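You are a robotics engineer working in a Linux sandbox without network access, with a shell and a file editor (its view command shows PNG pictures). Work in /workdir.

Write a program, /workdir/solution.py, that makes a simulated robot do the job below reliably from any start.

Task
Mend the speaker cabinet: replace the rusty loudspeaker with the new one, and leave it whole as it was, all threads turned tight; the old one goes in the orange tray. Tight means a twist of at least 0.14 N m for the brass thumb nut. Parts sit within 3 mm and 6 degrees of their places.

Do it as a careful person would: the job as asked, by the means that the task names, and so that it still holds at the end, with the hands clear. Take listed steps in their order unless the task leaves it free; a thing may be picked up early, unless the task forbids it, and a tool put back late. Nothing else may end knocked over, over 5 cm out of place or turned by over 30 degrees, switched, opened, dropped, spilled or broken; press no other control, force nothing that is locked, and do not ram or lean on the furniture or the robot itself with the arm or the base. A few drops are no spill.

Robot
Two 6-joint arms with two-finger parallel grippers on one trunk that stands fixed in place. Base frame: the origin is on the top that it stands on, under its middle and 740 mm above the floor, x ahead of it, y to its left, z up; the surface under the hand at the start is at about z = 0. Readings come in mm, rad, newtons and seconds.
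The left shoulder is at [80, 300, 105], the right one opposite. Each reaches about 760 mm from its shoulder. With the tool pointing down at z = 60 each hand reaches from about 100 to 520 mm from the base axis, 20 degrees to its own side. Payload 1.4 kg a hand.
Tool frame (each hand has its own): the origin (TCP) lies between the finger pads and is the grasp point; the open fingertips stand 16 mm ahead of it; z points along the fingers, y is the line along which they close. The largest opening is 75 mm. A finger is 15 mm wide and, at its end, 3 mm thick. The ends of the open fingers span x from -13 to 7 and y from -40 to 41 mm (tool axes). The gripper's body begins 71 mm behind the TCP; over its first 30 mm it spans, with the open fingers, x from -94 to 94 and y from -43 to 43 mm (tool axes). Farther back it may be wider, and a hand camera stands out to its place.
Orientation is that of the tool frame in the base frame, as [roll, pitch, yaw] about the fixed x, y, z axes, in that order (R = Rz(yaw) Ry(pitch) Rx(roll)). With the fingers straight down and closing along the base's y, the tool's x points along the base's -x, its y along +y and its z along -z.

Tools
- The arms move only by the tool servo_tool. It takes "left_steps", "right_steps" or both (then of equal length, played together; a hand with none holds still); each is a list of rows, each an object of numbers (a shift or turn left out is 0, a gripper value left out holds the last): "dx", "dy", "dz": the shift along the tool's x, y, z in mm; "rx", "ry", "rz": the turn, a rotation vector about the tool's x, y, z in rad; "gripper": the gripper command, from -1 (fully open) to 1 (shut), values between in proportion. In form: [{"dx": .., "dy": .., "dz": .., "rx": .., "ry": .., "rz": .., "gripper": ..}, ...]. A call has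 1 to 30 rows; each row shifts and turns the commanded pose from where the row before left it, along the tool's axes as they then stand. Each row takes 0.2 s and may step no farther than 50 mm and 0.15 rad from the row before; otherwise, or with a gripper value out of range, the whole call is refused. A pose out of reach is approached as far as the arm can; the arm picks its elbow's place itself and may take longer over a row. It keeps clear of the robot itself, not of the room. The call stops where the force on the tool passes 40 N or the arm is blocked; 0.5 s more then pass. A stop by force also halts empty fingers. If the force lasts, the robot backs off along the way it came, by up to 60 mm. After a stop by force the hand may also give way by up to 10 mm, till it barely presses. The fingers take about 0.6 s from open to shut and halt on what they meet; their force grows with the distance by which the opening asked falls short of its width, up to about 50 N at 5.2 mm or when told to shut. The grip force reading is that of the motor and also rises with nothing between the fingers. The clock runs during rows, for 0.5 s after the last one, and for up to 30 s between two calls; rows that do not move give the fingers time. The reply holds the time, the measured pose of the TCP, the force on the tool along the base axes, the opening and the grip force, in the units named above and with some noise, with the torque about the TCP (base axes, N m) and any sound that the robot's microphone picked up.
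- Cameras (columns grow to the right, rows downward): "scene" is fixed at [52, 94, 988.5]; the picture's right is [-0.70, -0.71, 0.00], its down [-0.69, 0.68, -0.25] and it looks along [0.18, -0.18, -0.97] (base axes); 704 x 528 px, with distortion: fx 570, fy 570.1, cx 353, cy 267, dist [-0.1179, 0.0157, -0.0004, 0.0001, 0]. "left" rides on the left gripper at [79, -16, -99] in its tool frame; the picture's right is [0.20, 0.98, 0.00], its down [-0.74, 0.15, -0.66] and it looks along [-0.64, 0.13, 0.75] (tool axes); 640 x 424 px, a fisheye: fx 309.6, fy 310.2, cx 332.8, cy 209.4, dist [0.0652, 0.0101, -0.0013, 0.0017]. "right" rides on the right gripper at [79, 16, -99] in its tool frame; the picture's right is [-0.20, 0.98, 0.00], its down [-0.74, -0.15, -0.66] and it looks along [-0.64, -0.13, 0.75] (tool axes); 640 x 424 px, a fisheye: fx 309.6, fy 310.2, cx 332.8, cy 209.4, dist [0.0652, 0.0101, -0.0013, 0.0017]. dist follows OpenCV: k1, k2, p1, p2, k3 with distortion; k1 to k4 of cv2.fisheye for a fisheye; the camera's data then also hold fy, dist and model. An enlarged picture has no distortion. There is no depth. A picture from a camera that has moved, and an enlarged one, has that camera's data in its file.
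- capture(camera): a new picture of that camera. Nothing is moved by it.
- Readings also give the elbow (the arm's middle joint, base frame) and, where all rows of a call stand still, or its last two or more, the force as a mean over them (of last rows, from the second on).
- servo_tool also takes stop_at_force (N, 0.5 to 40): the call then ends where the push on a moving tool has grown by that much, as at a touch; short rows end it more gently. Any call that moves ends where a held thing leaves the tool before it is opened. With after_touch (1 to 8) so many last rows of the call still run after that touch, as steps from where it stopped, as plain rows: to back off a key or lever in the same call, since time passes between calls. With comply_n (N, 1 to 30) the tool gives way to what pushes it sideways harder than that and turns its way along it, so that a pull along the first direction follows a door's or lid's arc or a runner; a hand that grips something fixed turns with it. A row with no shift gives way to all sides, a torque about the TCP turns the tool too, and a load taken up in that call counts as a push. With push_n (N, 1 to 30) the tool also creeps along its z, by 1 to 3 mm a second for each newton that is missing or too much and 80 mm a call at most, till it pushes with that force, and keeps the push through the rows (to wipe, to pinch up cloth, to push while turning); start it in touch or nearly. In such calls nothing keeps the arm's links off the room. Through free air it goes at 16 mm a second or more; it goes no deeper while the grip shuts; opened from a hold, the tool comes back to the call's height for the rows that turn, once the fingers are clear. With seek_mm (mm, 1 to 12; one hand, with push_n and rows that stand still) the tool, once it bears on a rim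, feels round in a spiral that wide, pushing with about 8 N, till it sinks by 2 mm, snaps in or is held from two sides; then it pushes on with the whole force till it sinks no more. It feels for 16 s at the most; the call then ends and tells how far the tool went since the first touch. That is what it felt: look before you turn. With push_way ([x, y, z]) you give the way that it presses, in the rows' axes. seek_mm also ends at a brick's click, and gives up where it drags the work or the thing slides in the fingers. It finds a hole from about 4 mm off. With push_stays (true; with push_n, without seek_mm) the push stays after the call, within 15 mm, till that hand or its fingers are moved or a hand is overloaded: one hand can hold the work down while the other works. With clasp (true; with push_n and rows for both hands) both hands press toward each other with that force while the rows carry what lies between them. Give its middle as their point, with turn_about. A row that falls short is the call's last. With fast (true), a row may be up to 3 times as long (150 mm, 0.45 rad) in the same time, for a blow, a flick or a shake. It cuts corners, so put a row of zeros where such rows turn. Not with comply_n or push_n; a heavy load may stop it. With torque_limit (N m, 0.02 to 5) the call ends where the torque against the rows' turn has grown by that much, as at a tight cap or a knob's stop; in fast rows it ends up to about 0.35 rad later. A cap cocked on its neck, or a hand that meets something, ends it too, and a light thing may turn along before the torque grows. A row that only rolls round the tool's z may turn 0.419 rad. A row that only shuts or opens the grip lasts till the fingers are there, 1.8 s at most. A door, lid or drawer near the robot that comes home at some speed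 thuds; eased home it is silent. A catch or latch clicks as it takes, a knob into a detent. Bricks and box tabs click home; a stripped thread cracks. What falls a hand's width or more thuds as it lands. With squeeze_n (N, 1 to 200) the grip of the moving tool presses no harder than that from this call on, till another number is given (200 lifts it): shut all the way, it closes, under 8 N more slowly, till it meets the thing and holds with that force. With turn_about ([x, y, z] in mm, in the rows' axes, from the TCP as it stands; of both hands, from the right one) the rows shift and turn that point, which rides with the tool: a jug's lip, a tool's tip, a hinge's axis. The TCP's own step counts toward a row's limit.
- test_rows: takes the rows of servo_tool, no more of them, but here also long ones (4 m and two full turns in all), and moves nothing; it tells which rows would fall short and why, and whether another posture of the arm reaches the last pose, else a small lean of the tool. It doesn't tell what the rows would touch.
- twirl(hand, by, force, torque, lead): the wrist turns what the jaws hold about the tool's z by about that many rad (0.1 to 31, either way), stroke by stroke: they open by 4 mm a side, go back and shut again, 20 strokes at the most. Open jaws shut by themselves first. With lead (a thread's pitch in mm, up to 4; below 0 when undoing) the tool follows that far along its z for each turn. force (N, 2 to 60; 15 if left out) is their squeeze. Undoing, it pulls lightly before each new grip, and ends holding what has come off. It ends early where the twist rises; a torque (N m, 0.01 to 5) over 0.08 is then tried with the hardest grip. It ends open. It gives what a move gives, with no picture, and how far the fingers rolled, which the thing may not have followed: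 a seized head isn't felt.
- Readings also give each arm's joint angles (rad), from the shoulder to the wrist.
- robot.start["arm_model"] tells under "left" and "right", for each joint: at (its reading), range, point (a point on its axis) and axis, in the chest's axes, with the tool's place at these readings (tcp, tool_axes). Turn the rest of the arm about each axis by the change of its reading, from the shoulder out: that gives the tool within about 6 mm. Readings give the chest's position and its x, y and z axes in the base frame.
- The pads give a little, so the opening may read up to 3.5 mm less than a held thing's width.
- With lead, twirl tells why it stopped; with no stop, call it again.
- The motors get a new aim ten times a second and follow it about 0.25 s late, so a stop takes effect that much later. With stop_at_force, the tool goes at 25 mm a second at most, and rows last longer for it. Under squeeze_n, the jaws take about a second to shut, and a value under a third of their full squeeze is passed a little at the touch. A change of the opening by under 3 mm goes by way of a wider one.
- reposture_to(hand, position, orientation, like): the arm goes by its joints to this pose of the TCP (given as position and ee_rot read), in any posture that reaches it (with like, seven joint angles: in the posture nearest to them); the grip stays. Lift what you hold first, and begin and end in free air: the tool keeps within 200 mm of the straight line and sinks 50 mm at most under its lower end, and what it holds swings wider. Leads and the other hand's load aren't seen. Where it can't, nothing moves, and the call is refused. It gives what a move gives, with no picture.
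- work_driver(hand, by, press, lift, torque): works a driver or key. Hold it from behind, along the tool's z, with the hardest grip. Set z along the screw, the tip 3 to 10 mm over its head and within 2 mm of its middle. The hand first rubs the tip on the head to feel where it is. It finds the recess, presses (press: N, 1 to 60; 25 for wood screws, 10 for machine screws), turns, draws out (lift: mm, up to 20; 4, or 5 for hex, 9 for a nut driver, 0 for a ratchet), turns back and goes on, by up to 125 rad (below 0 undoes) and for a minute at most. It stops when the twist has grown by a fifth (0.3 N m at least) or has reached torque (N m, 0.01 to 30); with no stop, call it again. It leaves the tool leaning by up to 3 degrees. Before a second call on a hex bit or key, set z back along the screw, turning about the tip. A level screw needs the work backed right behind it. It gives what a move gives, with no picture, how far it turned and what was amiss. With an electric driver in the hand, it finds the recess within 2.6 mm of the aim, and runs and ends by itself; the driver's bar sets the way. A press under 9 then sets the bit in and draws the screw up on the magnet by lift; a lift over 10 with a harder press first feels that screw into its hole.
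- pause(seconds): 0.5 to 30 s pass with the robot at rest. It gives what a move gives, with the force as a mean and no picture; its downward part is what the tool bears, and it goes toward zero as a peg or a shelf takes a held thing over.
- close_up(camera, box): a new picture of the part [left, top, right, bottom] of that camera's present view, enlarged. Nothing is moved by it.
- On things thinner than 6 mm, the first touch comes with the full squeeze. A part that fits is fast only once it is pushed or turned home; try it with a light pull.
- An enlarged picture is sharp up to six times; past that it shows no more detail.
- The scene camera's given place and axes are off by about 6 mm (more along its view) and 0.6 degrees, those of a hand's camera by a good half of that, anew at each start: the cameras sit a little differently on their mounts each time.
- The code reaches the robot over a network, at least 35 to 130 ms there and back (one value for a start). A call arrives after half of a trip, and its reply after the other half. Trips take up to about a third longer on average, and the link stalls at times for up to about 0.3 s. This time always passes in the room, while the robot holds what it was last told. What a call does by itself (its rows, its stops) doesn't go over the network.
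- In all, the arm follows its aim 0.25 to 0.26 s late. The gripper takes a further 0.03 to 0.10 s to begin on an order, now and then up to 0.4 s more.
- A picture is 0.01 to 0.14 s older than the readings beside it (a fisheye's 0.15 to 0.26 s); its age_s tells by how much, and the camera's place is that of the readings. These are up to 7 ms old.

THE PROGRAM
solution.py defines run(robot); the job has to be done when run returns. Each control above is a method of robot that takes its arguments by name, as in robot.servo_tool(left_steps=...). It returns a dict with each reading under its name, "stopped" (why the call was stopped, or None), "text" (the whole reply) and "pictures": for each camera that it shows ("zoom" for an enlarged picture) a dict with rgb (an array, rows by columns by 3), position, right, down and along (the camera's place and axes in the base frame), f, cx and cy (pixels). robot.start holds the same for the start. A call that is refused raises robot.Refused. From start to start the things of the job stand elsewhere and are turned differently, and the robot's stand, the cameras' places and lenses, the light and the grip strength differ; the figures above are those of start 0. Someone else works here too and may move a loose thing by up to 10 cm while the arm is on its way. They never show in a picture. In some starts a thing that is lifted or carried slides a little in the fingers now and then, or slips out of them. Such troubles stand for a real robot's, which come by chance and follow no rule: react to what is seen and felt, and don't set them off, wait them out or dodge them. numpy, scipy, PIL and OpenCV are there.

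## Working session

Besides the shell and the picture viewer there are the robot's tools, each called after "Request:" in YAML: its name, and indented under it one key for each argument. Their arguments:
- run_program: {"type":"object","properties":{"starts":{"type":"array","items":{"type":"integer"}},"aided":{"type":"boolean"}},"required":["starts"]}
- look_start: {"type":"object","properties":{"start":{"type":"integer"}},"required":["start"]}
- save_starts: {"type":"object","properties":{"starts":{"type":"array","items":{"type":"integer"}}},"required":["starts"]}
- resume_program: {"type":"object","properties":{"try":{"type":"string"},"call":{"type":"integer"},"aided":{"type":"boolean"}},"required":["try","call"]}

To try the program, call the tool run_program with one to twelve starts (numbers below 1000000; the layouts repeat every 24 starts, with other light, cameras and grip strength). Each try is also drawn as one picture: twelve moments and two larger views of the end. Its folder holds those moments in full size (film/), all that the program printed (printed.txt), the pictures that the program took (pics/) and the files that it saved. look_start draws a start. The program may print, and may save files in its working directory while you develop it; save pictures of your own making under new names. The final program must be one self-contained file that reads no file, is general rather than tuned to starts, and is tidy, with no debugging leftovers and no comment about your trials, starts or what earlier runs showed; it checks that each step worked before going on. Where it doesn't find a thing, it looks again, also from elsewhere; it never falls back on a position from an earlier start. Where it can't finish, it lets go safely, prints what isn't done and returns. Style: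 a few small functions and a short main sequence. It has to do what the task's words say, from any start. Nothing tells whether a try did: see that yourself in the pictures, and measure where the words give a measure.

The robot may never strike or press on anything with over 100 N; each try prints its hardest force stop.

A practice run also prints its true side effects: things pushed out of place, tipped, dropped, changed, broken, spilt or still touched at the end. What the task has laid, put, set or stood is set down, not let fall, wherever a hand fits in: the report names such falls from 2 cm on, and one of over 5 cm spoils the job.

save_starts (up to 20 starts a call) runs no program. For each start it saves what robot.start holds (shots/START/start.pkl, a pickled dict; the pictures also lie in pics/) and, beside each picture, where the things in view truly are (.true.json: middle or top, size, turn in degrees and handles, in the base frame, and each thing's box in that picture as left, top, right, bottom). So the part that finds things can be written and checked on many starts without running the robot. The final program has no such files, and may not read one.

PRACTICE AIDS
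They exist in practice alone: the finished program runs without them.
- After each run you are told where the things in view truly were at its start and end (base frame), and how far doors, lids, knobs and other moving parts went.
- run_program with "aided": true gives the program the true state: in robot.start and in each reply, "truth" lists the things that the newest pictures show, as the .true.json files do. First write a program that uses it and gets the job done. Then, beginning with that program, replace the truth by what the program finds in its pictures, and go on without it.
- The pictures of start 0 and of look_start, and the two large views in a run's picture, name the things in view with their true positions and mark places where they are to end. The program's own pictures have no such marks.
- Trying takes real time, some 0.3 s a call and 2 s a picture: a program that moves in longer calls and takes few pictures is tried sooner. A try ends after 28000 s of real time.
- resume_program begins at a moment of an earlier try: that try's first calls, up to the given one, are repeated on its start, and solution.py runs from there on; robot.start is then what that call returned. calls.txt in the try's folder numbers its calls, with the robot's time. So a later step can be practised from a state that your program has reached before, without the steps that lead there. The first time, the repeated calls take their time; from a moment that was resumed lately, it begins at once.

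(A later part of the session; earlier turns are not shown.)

View /workdir/v/b.png

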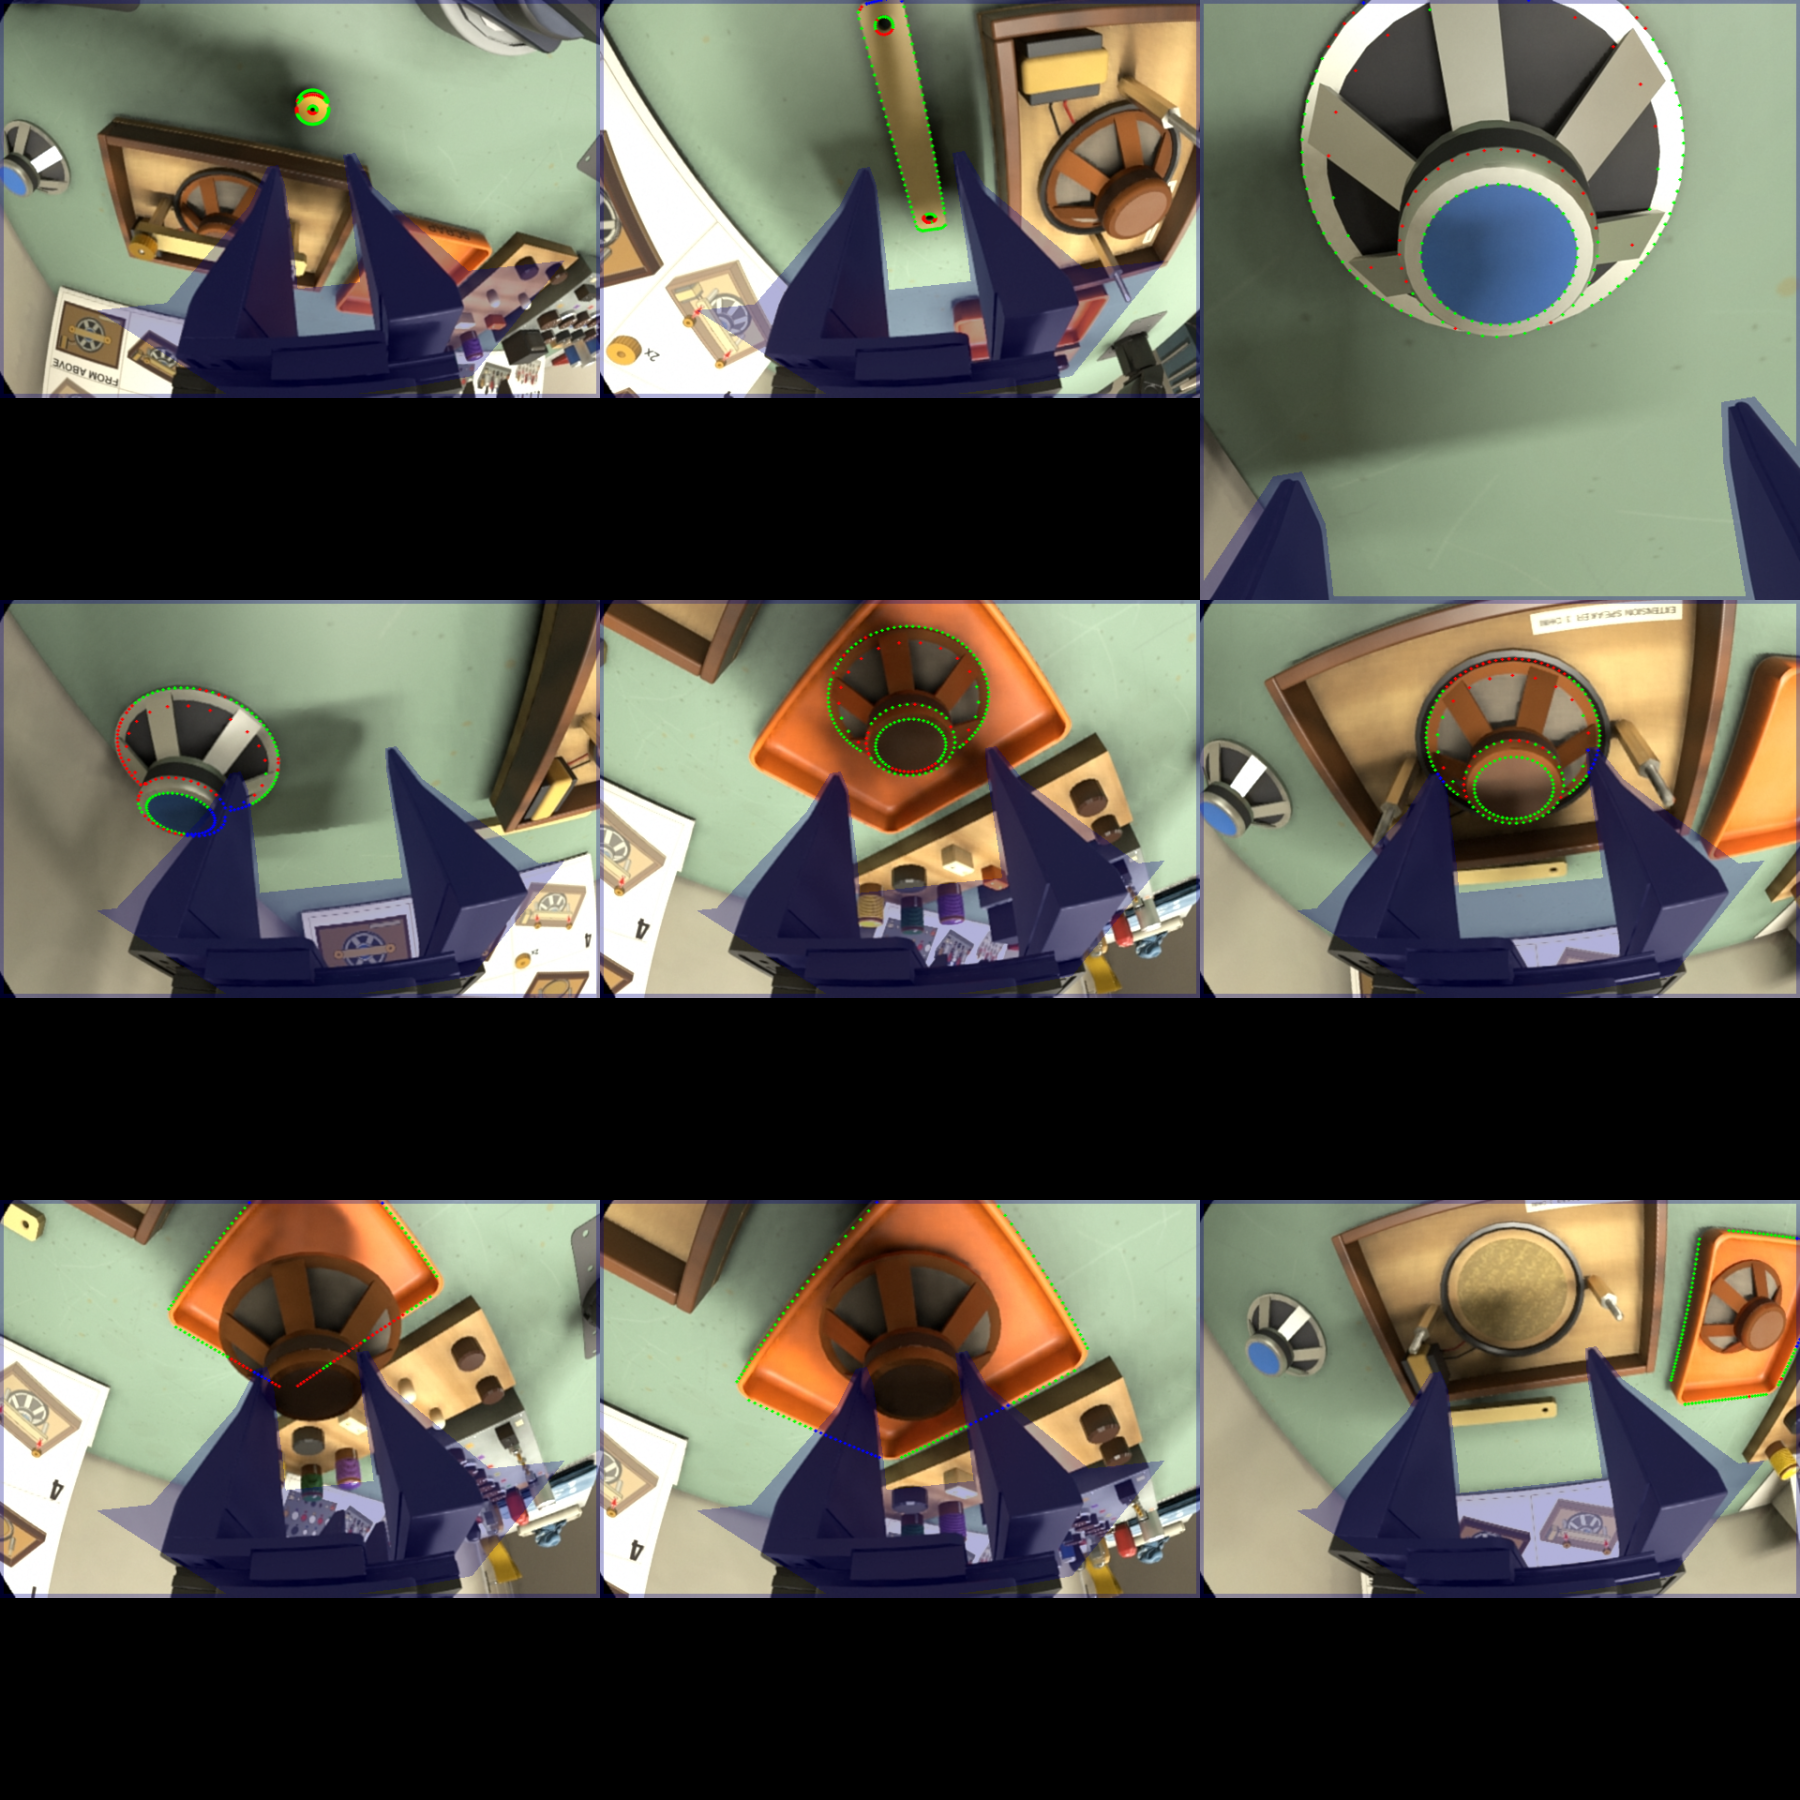

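```bash
cd /workdir/dev && ls && cat core.py
```

```text
S.pkl
core.py
data.py
dbg.py
e1.py
e2.py
e3.py
e4.py
e5.py
e6.py
e7.py
fing.npy
fit0.py
lib0.py
m1.py
m2.py
m3.py
mk
r1.py
s1.py
s2.py
show.py
t1.py
t2.py
t3.py
t4.py
t5.py
t6.py
t7.py
t8.py
t9.py
viz.py
import cv2
import numpy as np
from scipy.ndimage import gaussian_filter1d
from scipy.optimize import least_squares
from scipy.spatial.transform import Rotation

UP = np.array([0.0, 0.0, 1.0])
TIP = 14.5
MOUNT_AXES = [[-0.20265, -0.73818, -0.64344], [0.97925, -0.15268, -0.13326], [0.00013, -0.6571, 0.7538]]
MOUNT_PLACE = [79.0, 16.0, -99.4]
BRIGHT, RED, BRASS, BLUE, EITHER = range(5)
ANY_COLOUR = np.float32([1, 0.6, 0, 0.6])
CELL = 4.0
TABLE = np.moveaxis(np.mgrid[0:560:CELL, -800:240:CELL, 0:1], 0, -1)[:, :, 0]


class Trouble(Exception):
    """The job can't go on."""


class Upset(Trouble):
    """Something slipped, moved or didn't fit: the step has to be begun again."""


# ---------------------------------------------------------------- poses

def pose(place=(0, 0, 0), turn=(0, 0, 0)):
    T = np.eye(4)
    turn = np.asarray(turn, float)
    T[:3, :3] = cv2.Rodrigues(turn)[0] if turn.ndim == 1 else Rotation.from_matrix(turn).as_matrix()
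    T[:3, 3] = place
    return T


def inverse(T):
    out = np.eye(4)
    out[:3, :3] = T[:3, :3].T
    out[:3, 3] = -T[:3, :3].T @ T[:3, 3]
    return out


def apply(T, points):
    return np.asarray(points) @ T[:3, :3].T + T[:3, 3]


def turn_of(T):
    return Rotation.from_matrix(T[:3, :3]).as_rotvec()


def yaw_of(T):
    return np.arctan2(T[1, 0], T[0, 0])


def gap(A, B):
    """Shift and turn, in the outer axes, that take pose A to pose B."""
    return np.r_[B[:3, 3] - A[:3, 3], turn_of(B @ inverse(A))]


def flat(place, yaw=0.0):
    return pose(place, yaw * UP)


def hanging(place, yaw=0.0, lean=0.0):
    """Hand pose with the fingers down; at yaw 0 the camera is on the robot's side."""
    return flat(place, yaw) @ pose(turn=(0, np.pi - lean, 0))


def raised(T, height):
    return pose(height * UP) @ T


def between(A, B, stride):
    """Evenly spaced poses on the straight way from A to B."""
    way = gap(A, B)
    count = int(np.ceil(max(np.linalg.norm(way[:3]) / stride, np.linalg.norm(way[3:]) / 0.135, 1)))
    return [pose(A[:3, 3] + s * way[:3], s * way[3:]) @ pose(turn=A[:3, :3]) for s in np.arange(1, count + 1) / count]


def wrap(angle, period=2 * np.pi):
    return (angle + period / 2) % period - period / 2


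# ---------------------------------------------------------------- outlines
# An outline has one row per sample: point, tangent, and the colour channel that rises to the tangent's left.

def line(a, b, channel, n):
    a, b = np.array(a, float), np.array(b, float)
    share = (np.arange(n)[:, None] + 0.5) / n
    return np.c_[a + (b - a) * share, np.tile((b - a) / np.linalg.norm(b - a), (n, 1)), np.full(n, channel)]


def circle(centre, radius, channel, n, sense=1):
    angle = (np.arange(n) + 0.5) * 2 * np.pi / n
    out = np.c_[np.cos(angle), np.sin(angle), 0 * angle]
    return np.c_[centre + radius * out, sense * np.cross(UP, out), np.full(n, channel)]


def drum(eye, centre, radius, bottom, top, channel, n, sense=1):
    """Silhouette of an upright cylinder."""
    rows = circle((*centre, top), radius, channel, n, sense)
    rows[(rows[:, :2] - centre) @ (eye[:2] - centre) > radius ** 2, 2] = bottom
    return rows


def cabinet_outline(eye):
    parts = [drum(eye, (0, 0), 51.57, 12.1, 16.7, BRIGHT, 72, -1)]
    for out, far, half in (((1, 0, 0), 105, 75), ((0, 1, 0), 75, 105), ((-1, 0, 0), 105, 75), ((0, -1, 0), 75, 105)):
        out = np.array(out, float)
        along, side = np.cross(UP, out), eye @ out

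        def rounded(axis, radius):
            sight = np.array([axis - side, 30.64 - eye[2]])
            sight *= radius / np.linalg.norm(sight)
            return (axis - sight[1]) * out + (30.64 + sight[0]) * UP

        if side < far:
            mid = rounded(far - 1.36, 1.36)
            parts.append(line(mid - along * (half - 4), mid + along * (half - 4), RED, half // 2))
        mid = (far - 7.95) * out + 12.1 * UP if side < far - 8 else rounded(far - 6.59, -1.36)
        parts.append(line(mid - along * (half - 16), mid + along * (half - 16), BRIGHT, half // 4))
    label = [(-90, -63.55, 12.1), (-20, -63.55, 12.1), (-20, -54.5, 12.1), (-90, -54.5, 12.1)]
    parts += [line(label[i], label[(i + 1) % 4], BRIGHT, (14, 3)[i % 2]) for i in range(4) if i or eye[1] > -75]
    return np.vstack(parts)


def nut_outline(eye):
    top = circle((0, 0, 13), 10.87, EITHER, 48)
    return np.vstack([drum(eye, (0, 0), 10.87, 3.75, 13, BRASS, 96), top[top[:, :2] @ eye[:2] > 350], circle((0, 0, 13), 2.8, EITHER, 24)])


def bar_outline(eye):
    parts = [circle((x, 0, 9), 4, EITHER, 24) for x in (-60, 60)]
    corners = np.array([(-68, -10), (68, -10), (71, -7), (71, 7), (68, 10), (-68, 10), (-71, 7), (-71, -7)])
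    for a, b, n in zip(corners, np.roll(corners, -1, 0), (30, 3, 12, 3) * 2):
        z = 0 if (eye[:2] - a) @ (b[1] - a[1], a[0] - b[0]) > 0 else 9
        parts.append(line((*a, z), (*b, z), EITHER, n))
    return np.vstack(parts)


def speaker_outline(eye, disc=EITHER):
    flange = np.vstack([drum(eye, (0, 0), 46, 0, 2.5, EITHER, 96), circle((0, 0, 5), 39.6, EITHER, 24)])
    passing = flange[:, :2] + (eye[:2] - flange[:, :2]) * 36 / max(eye[2], 60)
    magnet = np.vstack([circle((0, 0, z), 21.7, EITHER, 40) for z in (33.2, 36.3)])
    facing = magnet[:, :2] @ eye[:2] > 1000
    return np.vstack([circle((0, 0, 38), 17, disc, 48), magnet[facing == (magnet[:, 2] < 35)], flange[np.hypot(*passing.T) > 24]])


def new_speaker_outline(eye):
    return speaker_outline(eye, BLUE)


def tray_outline(eye):
    parts = []
    for out, far, half in (((1, 0, 0), 64, 70), ((0, 1, 0), 80, 54), ((-1, 0, 0), 64, 70), ((0, -1, 0), 80, 54)):
        out = np.array(out, float)
        mid = far * out + 24 * UP if eye @ out < far + 0.15 * eye[2] else (far - 4) * out
        parts.append(line(mid - np.cross(UP, out) * half, mid + np.cross(UP, out) * half, RED, half // 2))
    return np.vstack(parts)


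def finger_outline(eye):
    edges = [((5.35, -37.5, 14.5), (-3.85, -37.5, 14.5)), ((-5.68, -37.52, 14.02), (-24.35, -38.19, -4.59)),
             ((7.11, -43.34, -7.65), (5.68, -41.05, 13.93)), ((7.98, -46.41, -20.9), (7.74, -45.21, -17.27)),
             ((-3.19, 37.5, 14.32), (5.59, 37.5, 14.48)), ((-25.36, 38.25, -6.11), (-5.32, 37.52, 14.12)),
             ((5.7, 41.05, 13.64), (7.28, 44.25, -10.18)), ((7.56, 45.01, -14.53), (7.83, 46.42, -18.56))]
    return np.vstack([line(a, b, BRIGHT, 14) for a, b in edges])


def hand_hulls(opening):
    """Convex pieces, in the hand's frame, that cover the fingers and the gripper's body."""
    hulls = [[(x, y, -60) for x in (14, -95) for y in np.linspace(-70, 70, 8)]]
    for side in (-1, 1):
        tip = [(x, y, TIP + 1) for x in (6.5, -5) for y in (-0.6, 4.4)]
        waist = [(x, y, -12) for x in (8.5, -31) for y in (-0.6, 8)]
        root = [(x, y, -60) for x in (12, -60) for y in (-0.6, 30)]
        hulls += [[(x, side * (y + opening / 2), z) for x, y, z in part] for part in (tip + waist, waist + root)]
    return hulls


# ---------------------------------------------------------------- pictures

def project(pic, points):
    x, y, z = np.moveaxis(points, -1, 0)
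    if pic.get("model") == "fisheye":
        r = np.hypot(x, y) + 1e-9
        angle = np.arctan2(r, z)
        scale = angle * np.polyval([*pic["dist"][::-1], 1], angle ** 2) / r
    else:
        scale = 1 / np.maximum(z, 1.0)
        if "dist" in pic:
            k = pic["dist"]
            scale = scale * np.polyval([k[4], k[1], k[0], 1], np.minimum((x * x + y * y) * scale ** 2, 1.0))
    return np.stack([pic["cx"] + pic["f"] * x * scale, pic["cy"] + pic.get("fy", pic["f"]) * y * scale], -1)


def sample(image, pixels):
    pixels = pixels.astype(np.float32)
    return cv2.remap(image, pixels[..., 0], pixels[..., 1], cv2.INTER_LINEAR)


class View:
    """A picture, its camera's pose, and a mask of what isn't hidden."""

    def __init__(self, pic, camera):
        self.pic, self.camera = pic, camera
        red, green, blue = np.moveaxis(pic["rgb"].astype(np.float32), -1, 0)
        brass = 150 * (red + green - 2 * blue) / (red + green + 16)
        self.channels = np.dstack([(red + green + blue) / 3, 2 * (red - green), brass, blue - red])
        self.clear = np.zeros(red.shape, np.uint8)
        self.clear[4:-4, 4:-4] = 1

    def pixels(self, points, frame=np.eye(4)):
        return project(self.pic, apply(inverse(self.camera) @ frame, points))

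    def hide(self, frame, hulls):
        for hull in hulls:
            corners = np.clip(self.pixels(np.array(hull, float), frame), -5000, 5000)
            cv2.fillConvexPoly(self.clear, cv2.convexHull(np.int32(corners)), 0)
        return self

    def edges(self, frame, outline, reach):
        """For each sample: the best edge within `reach` pixels, its normal, its weight, and whether it is in view."""
        at = self.pixels(outline[:, :3], frame)
        along = self.pixels(outline[:, :3] + 0.1 * outline[:, 3:6], frame) - at
        along /= np.linalg.norm(along, axis=1, keepdims=True) + 1e-12
        normal = along[:, ::-1] * (1, -1)
        step = 1.0 if reach > 5 else 0.5
        offsets = np.arange(-reach - 2, reach + 2.1, step)
        grid = at[:, None] + offsets[:, None] * normal[:, None]
        values = sum(sample(self.channels, grid + k * along[:, None]) for k in range(-2, 3)) / 5
        rows, channel = np.arange(len(at)), outline[:, 6:].astype(int)
        slopes = gaussian_filter1d(values, (0.8 if reach < 8 else 1.3) / step, axis=1, order=1) / step
        slope = np.where(channel == EITHER, np.linalg.norm(slopes * ANY_COLOUR, axis=2), slopes[rows, :, channel[:, 0] % EITHER])
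        contrast = slope / np.where(channel == BRASS, 70, gaussian_filter1d(values[..., BRIGHT], 2 / step) + 15)
        peak = (slope >= np.roll(slope, -1, 1)) & (slope > np.roll(slope, 1, 1)) & (abs(offsets) <= reach)
        peak &= sample(self.clear, grid) > 0
        merit = np.where(peak, (np.minimum(contrast, 0.12) + 0.1 * contrast) * np.exp(-0.5 * (offsets / reach) ** 2), -1)
        best = np.clip(merit.argmax(1), 1, len(offsets) - 2)
        a, b, c = (slope[rows, best + k] for k in (-1, 0, 1))
        offset = offsets[best] + step * np.clip(0.5 * (a - c) / np.minimum(a - 2 * b + c, -1e-6), -1, 1)
        shown = sample(self.clear, at[:, None])[:, 0] > 0
        weight = shown * peak[rows, best] * np.clip((contrast[rows, best] - 0.02) / 0.04, 0, 1)
        return at + offset[:, None] * normal, normal, weight, shown

    def candidates(self, outline, centre, span, yaws, cell):
        """Poses within `span` of a place, level with it, whose outlines match the picture best."""
        frames = [flat(centre, yaw) for yaw in yaws]
        shapes = [outline(apply(inverse(frame), self.camera[:3, 3])) for frame in frames]
        n = int(span / cell)
        rim = int(np.hypot(*shapes[0][:, :2].T).max() / cell) + 2
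        ticks = np.arange(-n - rim, n + rim + 1) * cell
        plane = np.dstack([*np.meshgrid(ticks, ticks, indexing="ij"), np.zeros((len(ticks),) * 2)]) + centre
        layers, scores = {}, []

        def layer(level, channel):
            if (level, channel) not in layers:
                at = self.pixels(plane + level * UP)
                image, shown = cv2.GaussianBlur(sample(self.channels, at), (0, 0), 1), cv2.erode(sample(self.clear, at), None)
                scale = 0.06 * (70 if channel == BRASS else image[..., BRIGHT] + 15)
                slopes = np.array(np.gradient(image, axis=(0, 1))) * (shown / scale)[..., None]
                strongest = np.argmax(np.hypot(*slopes) * (ANY_COLOUR if channel == EITHER else np.eye(4)[channel]), -1)
                layers[level, channel] = [*np.take_along_axis(slopes, strongest[None, ..., None], -1)[..., 0], shown]
            return layers[level, channel]

        for frame, shape in zip(frames, shapes):
            shape = shape[::len(shape) // 70 + 1]
            total, count = np.zeros((2, 2 * n + 1, 2 * n + 1), np.float32)
            for point, along, channel in zip(shape[:, :3] @ frame[:3, :3].T, shape[:, 3:6] @ frame[:3, :3].T, shape[:, 6]):
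                (i, j), (tx, ty) = np.int32(np.round(point[:2] / cell)) + rim, map(float, along[:2])
                gx, gy, shown = (part[i:i + 2 * n + 1, j:j + 2 * n + 1] for part in layer(round(point[2] / 2) * 2, int(channel)))
                across = gy * tx - gx * ty
                total += np.clip((abs(across) if channel == EITHER else across) - 1.5 * abs(gx * tx + gy * ty), 0, 1)
                count += shown
            scores.append(total / np.maximum(count, 0.6 * len(shape)))
        best, turn, found = np.max(scores, 0), np.argmax(scores, 0), []
        for _ in range(4):
            i, j = np.unravel_index(best.argmax(), best.shape)
            found.append((flat(plane[i + rim, j + rim], yaws[turn[i, j]]), best[i, j]))
            best[max(i - 5, 0):i + 6, max(j - 5, 0):j + 6] = 0
        return found

    def bare_table(self):
        """Which cells of TABLE show the table's own colour."""
        at = self.pixels(TABLE)
        shown = (sample(self.clear, at) > 0) & (apply(inverse(self.camera), TABLE)[..., 2] > 0)
        logs = np.log(sample(cv2.GaussianBlur(self.pic["rgb"], (0, 0), 1), at) + np.float32(4))
        tint = logs[..., 1:2] - logs[..., ::2]
        green = np.median(tint[shown & (tint[..., 0] >= np.percentile(tint[shown][:, 0], 80))], 0)
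        return cv2.morphologyEx(np.uint8(shown & (abs(tint - green) < (0.075, 0.12)).all(-1)), cv2.MORPH_OPEN, np.ones((3, 3))) > 0


def fit(views, guess, outline, doubt, reach):
    """Fit a thing's outline to the edges in the views. `doubt` is the guess's spread along and about its axes.

    Returns the pose and the share of the visible outline that lies on an edge."""
    x, prior = np.zeros(6), np.diag(1 / np.square(doubt))

    def placed(x):
        return guess @ pose(x[:3], x[3:])

    def misses(x):
        frame = placed(x)
        return np.concatenate([((v.pixels(o[:, :3], frame) - e[0]) * e[1]).sum(1) for v, o, e in zip(views, shapes, found)])

    for span in [s for s in (40, 28, 20, 14, 9, 6, 4, 3, 3) if s <= reach]:
        shapes = [outline(apply(inverse(placed(x)), v.camera[:3, 3])) for v in views]
        found = [v.edges(placed(x), o, span) for v, o in zip(views, shapes)]
        weight, shown = (np.concatenate([e[k] for e in found]) for k in (2, 3))
        miss = misses(x)
        slope = np.stack([(misses(x + d) - miss) * 1e4 for d in np.eye(6) * 1e-4], 1)
        for tolerance in (0.6, 0.35, 0.25, 0.2):
            w = weight / (1 + (miss / (span * tolerance)) ** 2) ** 2 / (0.3 * span) ** 2
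            change = -np.linalg.solve(slope.T @ (slope * w[:, None]) + prior, slope.T @ (w * miss) + prior @ x)
            x, miss = x + change, miss + slope @ change
    return placed(x), (weight * (abs(miss) < 1.2)).sum() / max(shown.sum(), 0.35 * len(shown))


def search(views, guess, outline, doubt, reach, spread):
    """The best fit from a small grid of starting places."""
    starts = [guess @ pose((x, y, 0)) for x in (0, -spread, spread) for y in (0, -spread, spread)]
    return max((fit(views, start, outline, doubt, reach) for start in starts), key=lambda result: result[1])


# ---------------------------------------------------------------- the arm

class Arm:
    """The right arm, moved by where its fingers truly are rather than where they are read."""

    def __init__(self, robot):
        self.robot, self.reply = robot, robot.start
        model = robot.start["arm_model"]["right"]
        self.used = [i for i, axis in enumerate(model["axis"]) if any(axis)]
        chest = np.array(robot.start["chest position"])
        self.axes = np.array(model["axis"])[self.used]
        self.axes /= np.linalg.norm(self.axes, axis=1, keepdims=True)
        self.pivots = np.array(model["point"])[self.used] + chest
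        self.home, self.limits = np.array(model["at"])[self.used], np.array(model["range"])[self.used]
        self.home_tool = pose(model["tcp"] + chest, np.transpose(model["tool_axes"]))
        self.errors = np.zeros(20)
        self.mount = pose(MOUNT_PLACE, MOUNT_AXES)

    def chain(self, joints):
        frames = [np.eye(4)]
        for axis, pivot, angle in zip(self.axes, self.pivots, joints - self.home):
            frames.append(frames[-1] @ pose(pivot, axis * angle) @ pose(-pivot))
        return frames[1:]

    def read_at(self, joints):
        return self.chain(joints)[-1] @ self.home_tool

    def bearing(self, place):
        return np.arctan2(*(place[:2] - self.pivots[0, :2])[::-1])

    def true_at(self, joints, errors=None):
        """The hand's pose with joint offsets, sag, and small errors of base and tool."""
        e = self.errors if errors is None else errors
        sag = np.r_[0, e[18:20] * (np.sin(joints[1]) - 0.3, np.sin(joints[1] + joints[2]) - 1), 0, 0, 0]
        return pose(e[6:9], e[9:12]) @ self.read_at(joints + e[:6] + sag) @ pose(e[12:15], e[15:18])

    def solve(self, target, model, joints=None):
        """Joint angles at which `model` gives the target, or None."""
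        if joints is None:
            bearing = self.bearing(target[:, 3])
            joints = np.array([bearing, 0.3, 1.6, 1.25, 1.57, wrap(bearing + np.pi - yaw_of(target))])
        for _ in range(25):
            here = model(joints)
            miss = gap(here, target)
            if abs(miss * (1, 1, 1, 300, 300, 300)).max() < 0.01:
                return joints
            frames = self.chain(joints)
            axes = np.array([f[:3, :3] @ a for f, a in zip(frames, self.axes)])
            arms = here[:3, 3] - np.array([apply(f, p) for f, p in zip(frames, self.pivots)])
            change = np.linalg.lstsq(np.c_[np.cross(axes, arms), axes].T, miss, rcond=None)[0]
            joints = joints + change / max(1, abs(change).max() / 0.4)
        return None

    def slack(self, target):
        """How far, in rad, the joints stay from their ends at this pose."""
        joints = self.solve(target, self.true_at)
        return -1.0 if joints is None else min((joints - self.limits[:, 0]).min(), (self.limits[:, 1] - joints).min())

    def joints(self):
        turn = Rotation.from_euler("xyz", self.reply["right_ee_rot"]).as_matrix()
        coarse = np.array(self.reply["right_joint angles"])[self.used]
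        fine = self.solve(pose(self.reply["right_position"], turn), self.read_at, coarse)
        return coarse if fine is None else fine

    def hand(self):
        return self.true_at(self.joints())

    def opening(self):
        return self.reply["right_gripper_width"]

    def call(self, rows, **options):
        self.reply = self.robot.servo_tool(right_steps=rows, **options)
        return self.reply["stopped"]

    def follow(self, poses, **options):
        """Go through the poses, one a row; returns why the move was stopped, if it was."""
        joints, rows = self.joints(), []
        last = self.read_at(joints)
        for target in poses:
            joints = self.solve(target, self.true_at, joints)
            if joints is None:
                raise Trouble("a pose is out of reach")
            step = inverse(last) @ self.read_at(joints)
            rows.append(dict(zip(("dx", "dy", "dz", "rx", "ry", "rz"), map(float, np.r_[step[:3, 3], turn_of(step)]))))
            last = last @ step
        for first in range(0, len(rows), 30):
            if self.call(rows[first:first + 30], **options):
                break
        return self.reply["stopped"]

    def move(self, target, stride=25.0, **options):
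        return self.follow(between(self.hand(), target, stride), **options)

    def settle(self, target, within=0.5, stride=25.0):
        for _ in range(5):
            if self.move(target, stride):
                raise Trouble("the arm was stopped: %s" % self.reply["stopped"])
            if abs(gap(self.hand(), target) * (1, 1, 1, 60, 60, 60)).max() < within:
                break

    def grip(self, opening, **options):
        self.call([{"gripper": float(np.clip(1 - opening / 37.5, -1, 1))}, {}], **options)

    def picture(self, box=None):
        if box is None:
            return self.robot.capture(camera="right")["pictures"]["right"]
        return self.robot.close_up(camera="right", box=[int(v) for v in box])["pictures"]["zoom"]

    def view(self, box=None):
        hand = self.hand()
        return View(self.picture(box), hand @ self.mount).hide(hand, hand_hulls(self.opening()))

    def calibrate(self, sightings, cabinet):
        """Fit the arm's errors to (joints, hand pose in the cabinet's frame) pairs; returns the cabinet's pose."""
        doubt = np.r_[0.01, 0.015, 0.02, 0.04, 0.04, 0.05, [30] * 3, [0.008] * 3, [1.5] * 3, [0.007] * 3, 0.02, 0.02]

        def misses(x):
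            frame = flat((x[20], x[21], 0), x[22])
            seen = [gap(self.true_at(q, x[:20]), frame @ hand) / np.r_[[0.5] * 3, [0.0025] * 3] for q, hand in sightings]
            anchor = gap(self.true_at(self.home, x[:20]), self.home_tool)[:3] / 5
            return np.r_[np.concatenate(seen), x[:20] / doubt, anchor]

        start = np.r_[self.errors, cabinet[:2, 3], yaw_of(cabinet)]
        x = least_squares(misses, start, x_scale=np.r_[doubt, 5, 5, 0.05], loss="soft_l1", f_scale=2, max_nfev=25).x
        self.errors = x[:20]
        return flat((x[20], x[21], 0), x[22])
```

```bash
cd /workdir/dev && cat dbg.py mk show.py viz.py data.py; ls ../runs
```

```text
import pickle
np.set_printoptions(precision=2, suppress=True, linewidth=200)
LOG = []
def brief(arm, tag=''):
    r = arm.reply
    extra = [l for l in r['text'].split('\n') if not l.startswith(('left', 'right_', 'chest', 't:', 'right joints allow'))]
    print(tag, 't', r['t'], 'F', r['right_force'], 'M', r['right_moment'], 'w', r['right_gripper_width'], r['right_grasp_force'], r['stopped'], extra)
def keep(name, view, arm, **k):
    LOG.append(dict(name=name, pic=view.pic, camera=view.camera, hand=arm.hand(), opening=arm.opening(), mount=arm.mount, errors=arm.errors, t=arm.reply['t'], **k))
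    pickle.dump(LOG, open('log.pkl', 'wb'))
def dev_survey(arm):
    T = {t['name']: t for t in arm.robot.start['truth']}
    c = T['speaker cabinet']; cab = flat((*c['centre'][:2], 0), np.radians(c['yaw']))
    pics = []
    x, y = cab[:2, 3]
    for dx, dy, z, yaw, lean in [(-50, -60, 160, -.3, .1), (-60, 40, 165, 0.2, .25), (-10, 50, 115, .7, 0), (0, -20, 115, 1.5, 0), (0, 0, 115, -.7, 0), (0, -50, 115, 0, 0)]:
        arm.move(hanging((x + dx, y + dy, z), yaw, lean)); arm.call([{}])
        pics.append((arm.joints(), arm.picture(), arm.picture([220, 120, 460, 300]) if len(pics) < 2 else None))
    hand, s = search([View(p, arm.mount) for _, p, _ in pics], np.eye(4), finger_outline, [4, 4, 4, .004, .004, .004], 14, 4)
    hand, s2 = fit([View(z, arm.mount) for _, _, z in pics if z], hand, finger_outline, [2, 2, 2, .002, .002, .002], 6)
    arm.mount = inverse(hand) @ arm.mount
    print('mount', arm.mount[:3, 3] - MOUNT_PLACE, np.degrees(turn_of(hand)), s, s2)
    S = []
    for q, p, _ in pics:
        h = arm.true_at(q); v = View(p, h @ arm.mount).hide(h, hand_hulls(75))
        f, s = search([v], cab, cabinet_outline, [15, 15, 15, .06, .06, .08], 28, 10)
        if s > .55: S.append((q, inverse(f) @ h))
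        print(round(s, 2), end=' ')
    cab = arm.calibrate(S, cab)
    print('errors', np.degrees(arm.errors[:6]), arm.errors[6:9], arm.errors[12:15], cab[:2, 3], np.std([gap(arm.true_at(q), cab @ h) for q, h in S], 0) * [1, 1, 1, 57, 57, 57])
    return cab
def see_cab(arm, cab, name='cab'):
    v = arm.view(); f, s = fit([v], cab, cabinet_outline, [5, 5, 5, .02, .02, .03], 14)
    keep(name, v, arm, cab=f)
    print(name, 'score', round(s, 2), 'moved', gap(cab, f) * [1, 1, 1, 57, 57, 57], 'hand in cab', (inverse(f) @ arm.hand())[:3, 3], 'tilt', np.degrees((inverse(f) @ arm.hand())[:2, 2]))
    return f
def truth(arm, *names):
    return [(t['name'][:9], t.get('centre'), t['yaw'], t.get('tilt')) for t in arm.robot.capture(camera='scene')['truth'] if any(n in t['name'] for n in names)]

def resumed(robot, run, t=None):
    import glob
    d = sorted(glob.glob('/workdir/runs/%s*' % run))[-1]
    s0 = pickle.load(open('/workdir/shots/%d/start.pkl' % (int(d.split('start')[-1]) % 24), 'rb'))
    st = dict(robot.start)
    class R:
        def __getattr__(self, n): return getattr(robot, n)
    r = R(); r.start = {**s0, **st, 'arm_model': s0['arm_model'], 'chest position': s0['chest position']}
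    arm = Arm(r)
    arm.reply = robot.pause(seconds=.5)
    L = [l for l in pickle.load(open(d + '/log.pkl', 'rb')) if 'cab' in l and l['t'] <= arm.reply['t']]
    arm.mount, arm.errors = L[-1]['mount'], L[-1]['errors']
    return arm, L[-1]['cab']

class Dev:
    def __init__(self, robot, run):
        self.arm, self.cab = resumed(robot, run)
    def look(self, name='cab'):
        v = self.arm.view(); f, s = fit([v], self.cab, cabinet_outline, [5, 5, 5, .02, .02, .03], 14); keep(name, v, self.arm, cab=f)
        if s > .5: self.cab = f
        return s
    def servo(self, T, n=5):
        for i in range(n):
            self.arm.move(self.cab @ T); s = self.look(); e = gap(self.arm.hand(), self.cab @ T)
            if np.linalg.norm(e[:3]) < .6: break
        print('  servo', i + 1, round(s, 2), e * [1, 1, 1, 57, 57, 57])
    def shot(self, name, box=None): keep(name, self.arm.view(box), self.arm, cab=self.cab)
    def putdown(self, x, y, yaw, z, opening):
        arm = self.arm
        arm.move(hanging((x, y, arm.hand()[2, 3]), yaw)); arm.move(hanging((x, y, z + 12), yaw)); arm.settle(hanging((x, y, z + 6), yaw)); brief(arm, 'above'); self.shot('above')
        for dz in (3, 0, -2, -4):
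            arm.move(raised(arm.hand(), -3 if dz > -1 else -2), 2); print('   z', arm.hand()[2, 3] - z, arm.reply['right_force'])
        arm.move(raised(arm.hand(), 1))
        arm.grip(opening); self.shot('down'); arm.move(raised(arm.hand(), 40)); self.shot('up'); arm.move(raised(arm.hand(), 40)); self.shot('up2')
#!/bin/bash
cd /workdir/dev; cat "$@" > ../solution.py; python3 -m py_compile ../solution.py
import sys,pickle,cv2,numpy as np,glob
d=sorted(glob.glob('/workdir/runs/'+sys.argv[1]+'*'))[-1]
L=pickle.load(open(d+'/log.pkl','rb'))
print(' '.join(f"{i}:{l['name']}" for i,l in enumerate(L)))
idx=[int(a) for a in sys.argv[2].split(',')] if len(sys.argv)>2 else range(len(L))
W=int(sys.argv[3]) if len(sys.argv)>3 else 480
ims=[]
for i in idx:
    im=L[i]['pic']['rgb'][:,:,::-1];s=W/im.shape[1];im=cv2.resize(im,None,fx=s,fy=s,interpolation=cv2.INTER_AREA)
    cv2.putText(im,f"{i} {L[i]['name']}",(5,18),0,.6,(255,255,0),1);ims.append(im)
n=min(len(ims),max(1,1920//W));h=max(i.shape[0] for i in ims)
ims=[np.pad(i,((0,h-i.shape[0]),(0,W-i.shape[1]),(0,0))) for i in ims]
ims+=[ims[0]*0]*(-len(ims)%n)
cv2.imwrite('/workdir/v/b.png',np.vstack([np.hstack(ims[k:k+n]) for k in range(0,len(ims),n)]))
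from core import *
import pickle,glob
np.set_printoptions(precision=2,suppress=True,linewidth=200)
def load(run): return pickle.load(open(sorted(glob.glob('/workdir/runs/%s*'%run))[-1]+'/log.pkl','rb'))
def view_of(l): return View(l['pic'],l['camera']).hide(l['hand'],hand_hulls(l['opening']))
def draw(v,f,outline,im=None,s=1,reach=4):
    if im is None:
        im=v.pic['rgb'][:,:,::-1].copy();im[v.clear==0]=im[v.clear==0]*.7+[40,0,0]
        im=cv2.resize(im,None,fx=s,fy=s)
    o=outline(apply(inverse(f),v.camera[:3,3]));q,n,w,sh=v.edges(f,o,reach);at=v.pixels(o[:,:3],f);m=((at-q)*n).sum(1)
    for u,a,b,c in zip(at,w,m,sh):
        if abs(u).max()<3000: cv2.circle(im,tuple(np.int32(((u+.5)*s-.5)*8)),9,(255,0,0) if not c else (0,255,0) if a>.3 and abs(b)<1.2 else (0,0,255),-1,cv2.LINE_AA,3)
    return im
def sheet(ims,n=3,W=640):
    ims=[cv2.resize(i,None,fx=W/i.shape[1],fy=W/i.shape[1],interpolation=cv2.INTER_AREA) for i in ims]
    h=max(i.shape[0] for i in ims);ims=[np.pad(i,((0,h-i.shape[0]),(0,W-i.shape[1]),(0,0))) for i in ims];n=min(n,len(ims));ims+=[ims[0]*0]*(-len(ims)%n)
    cv2.imwrite('/workdir/v/b.png',np.vstack([np.hstack(ims[k:k+n]) for k in range(0,len(ims),n)]))
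from viz import *
from r1 import load_start
import json,os
def pics_of(d):
    out=[]
    for f in sorted(glob.glob(d+'/pics/*.png')):
        j=json.load(open(f[:-4]+'.json')); p={k:(np.array(v) if isinstance(v,list) else v) for k,v in j.items()}
        p['rgb']=cv2.imread(f)[:,:,::-1].copy(); p['name']=os.path.basename(f)[:-4]; out.append(p)
    return out
def cam_of(p): return pose(p['position'],np.c_[p['right'],p['down'],p['along']])
003_start4
004_start0
005_start21
005_start23
005_start3
006_start3
007_start3
008_start3
009_start3
010_start3
011_start3
012_start3
013_start3
014_start3
015_start1
015_start15
015_start16
015_start18
015_start19
015_start2
015_start4
015_start5
015_start7
015_start8
016_start22
017_start22
```

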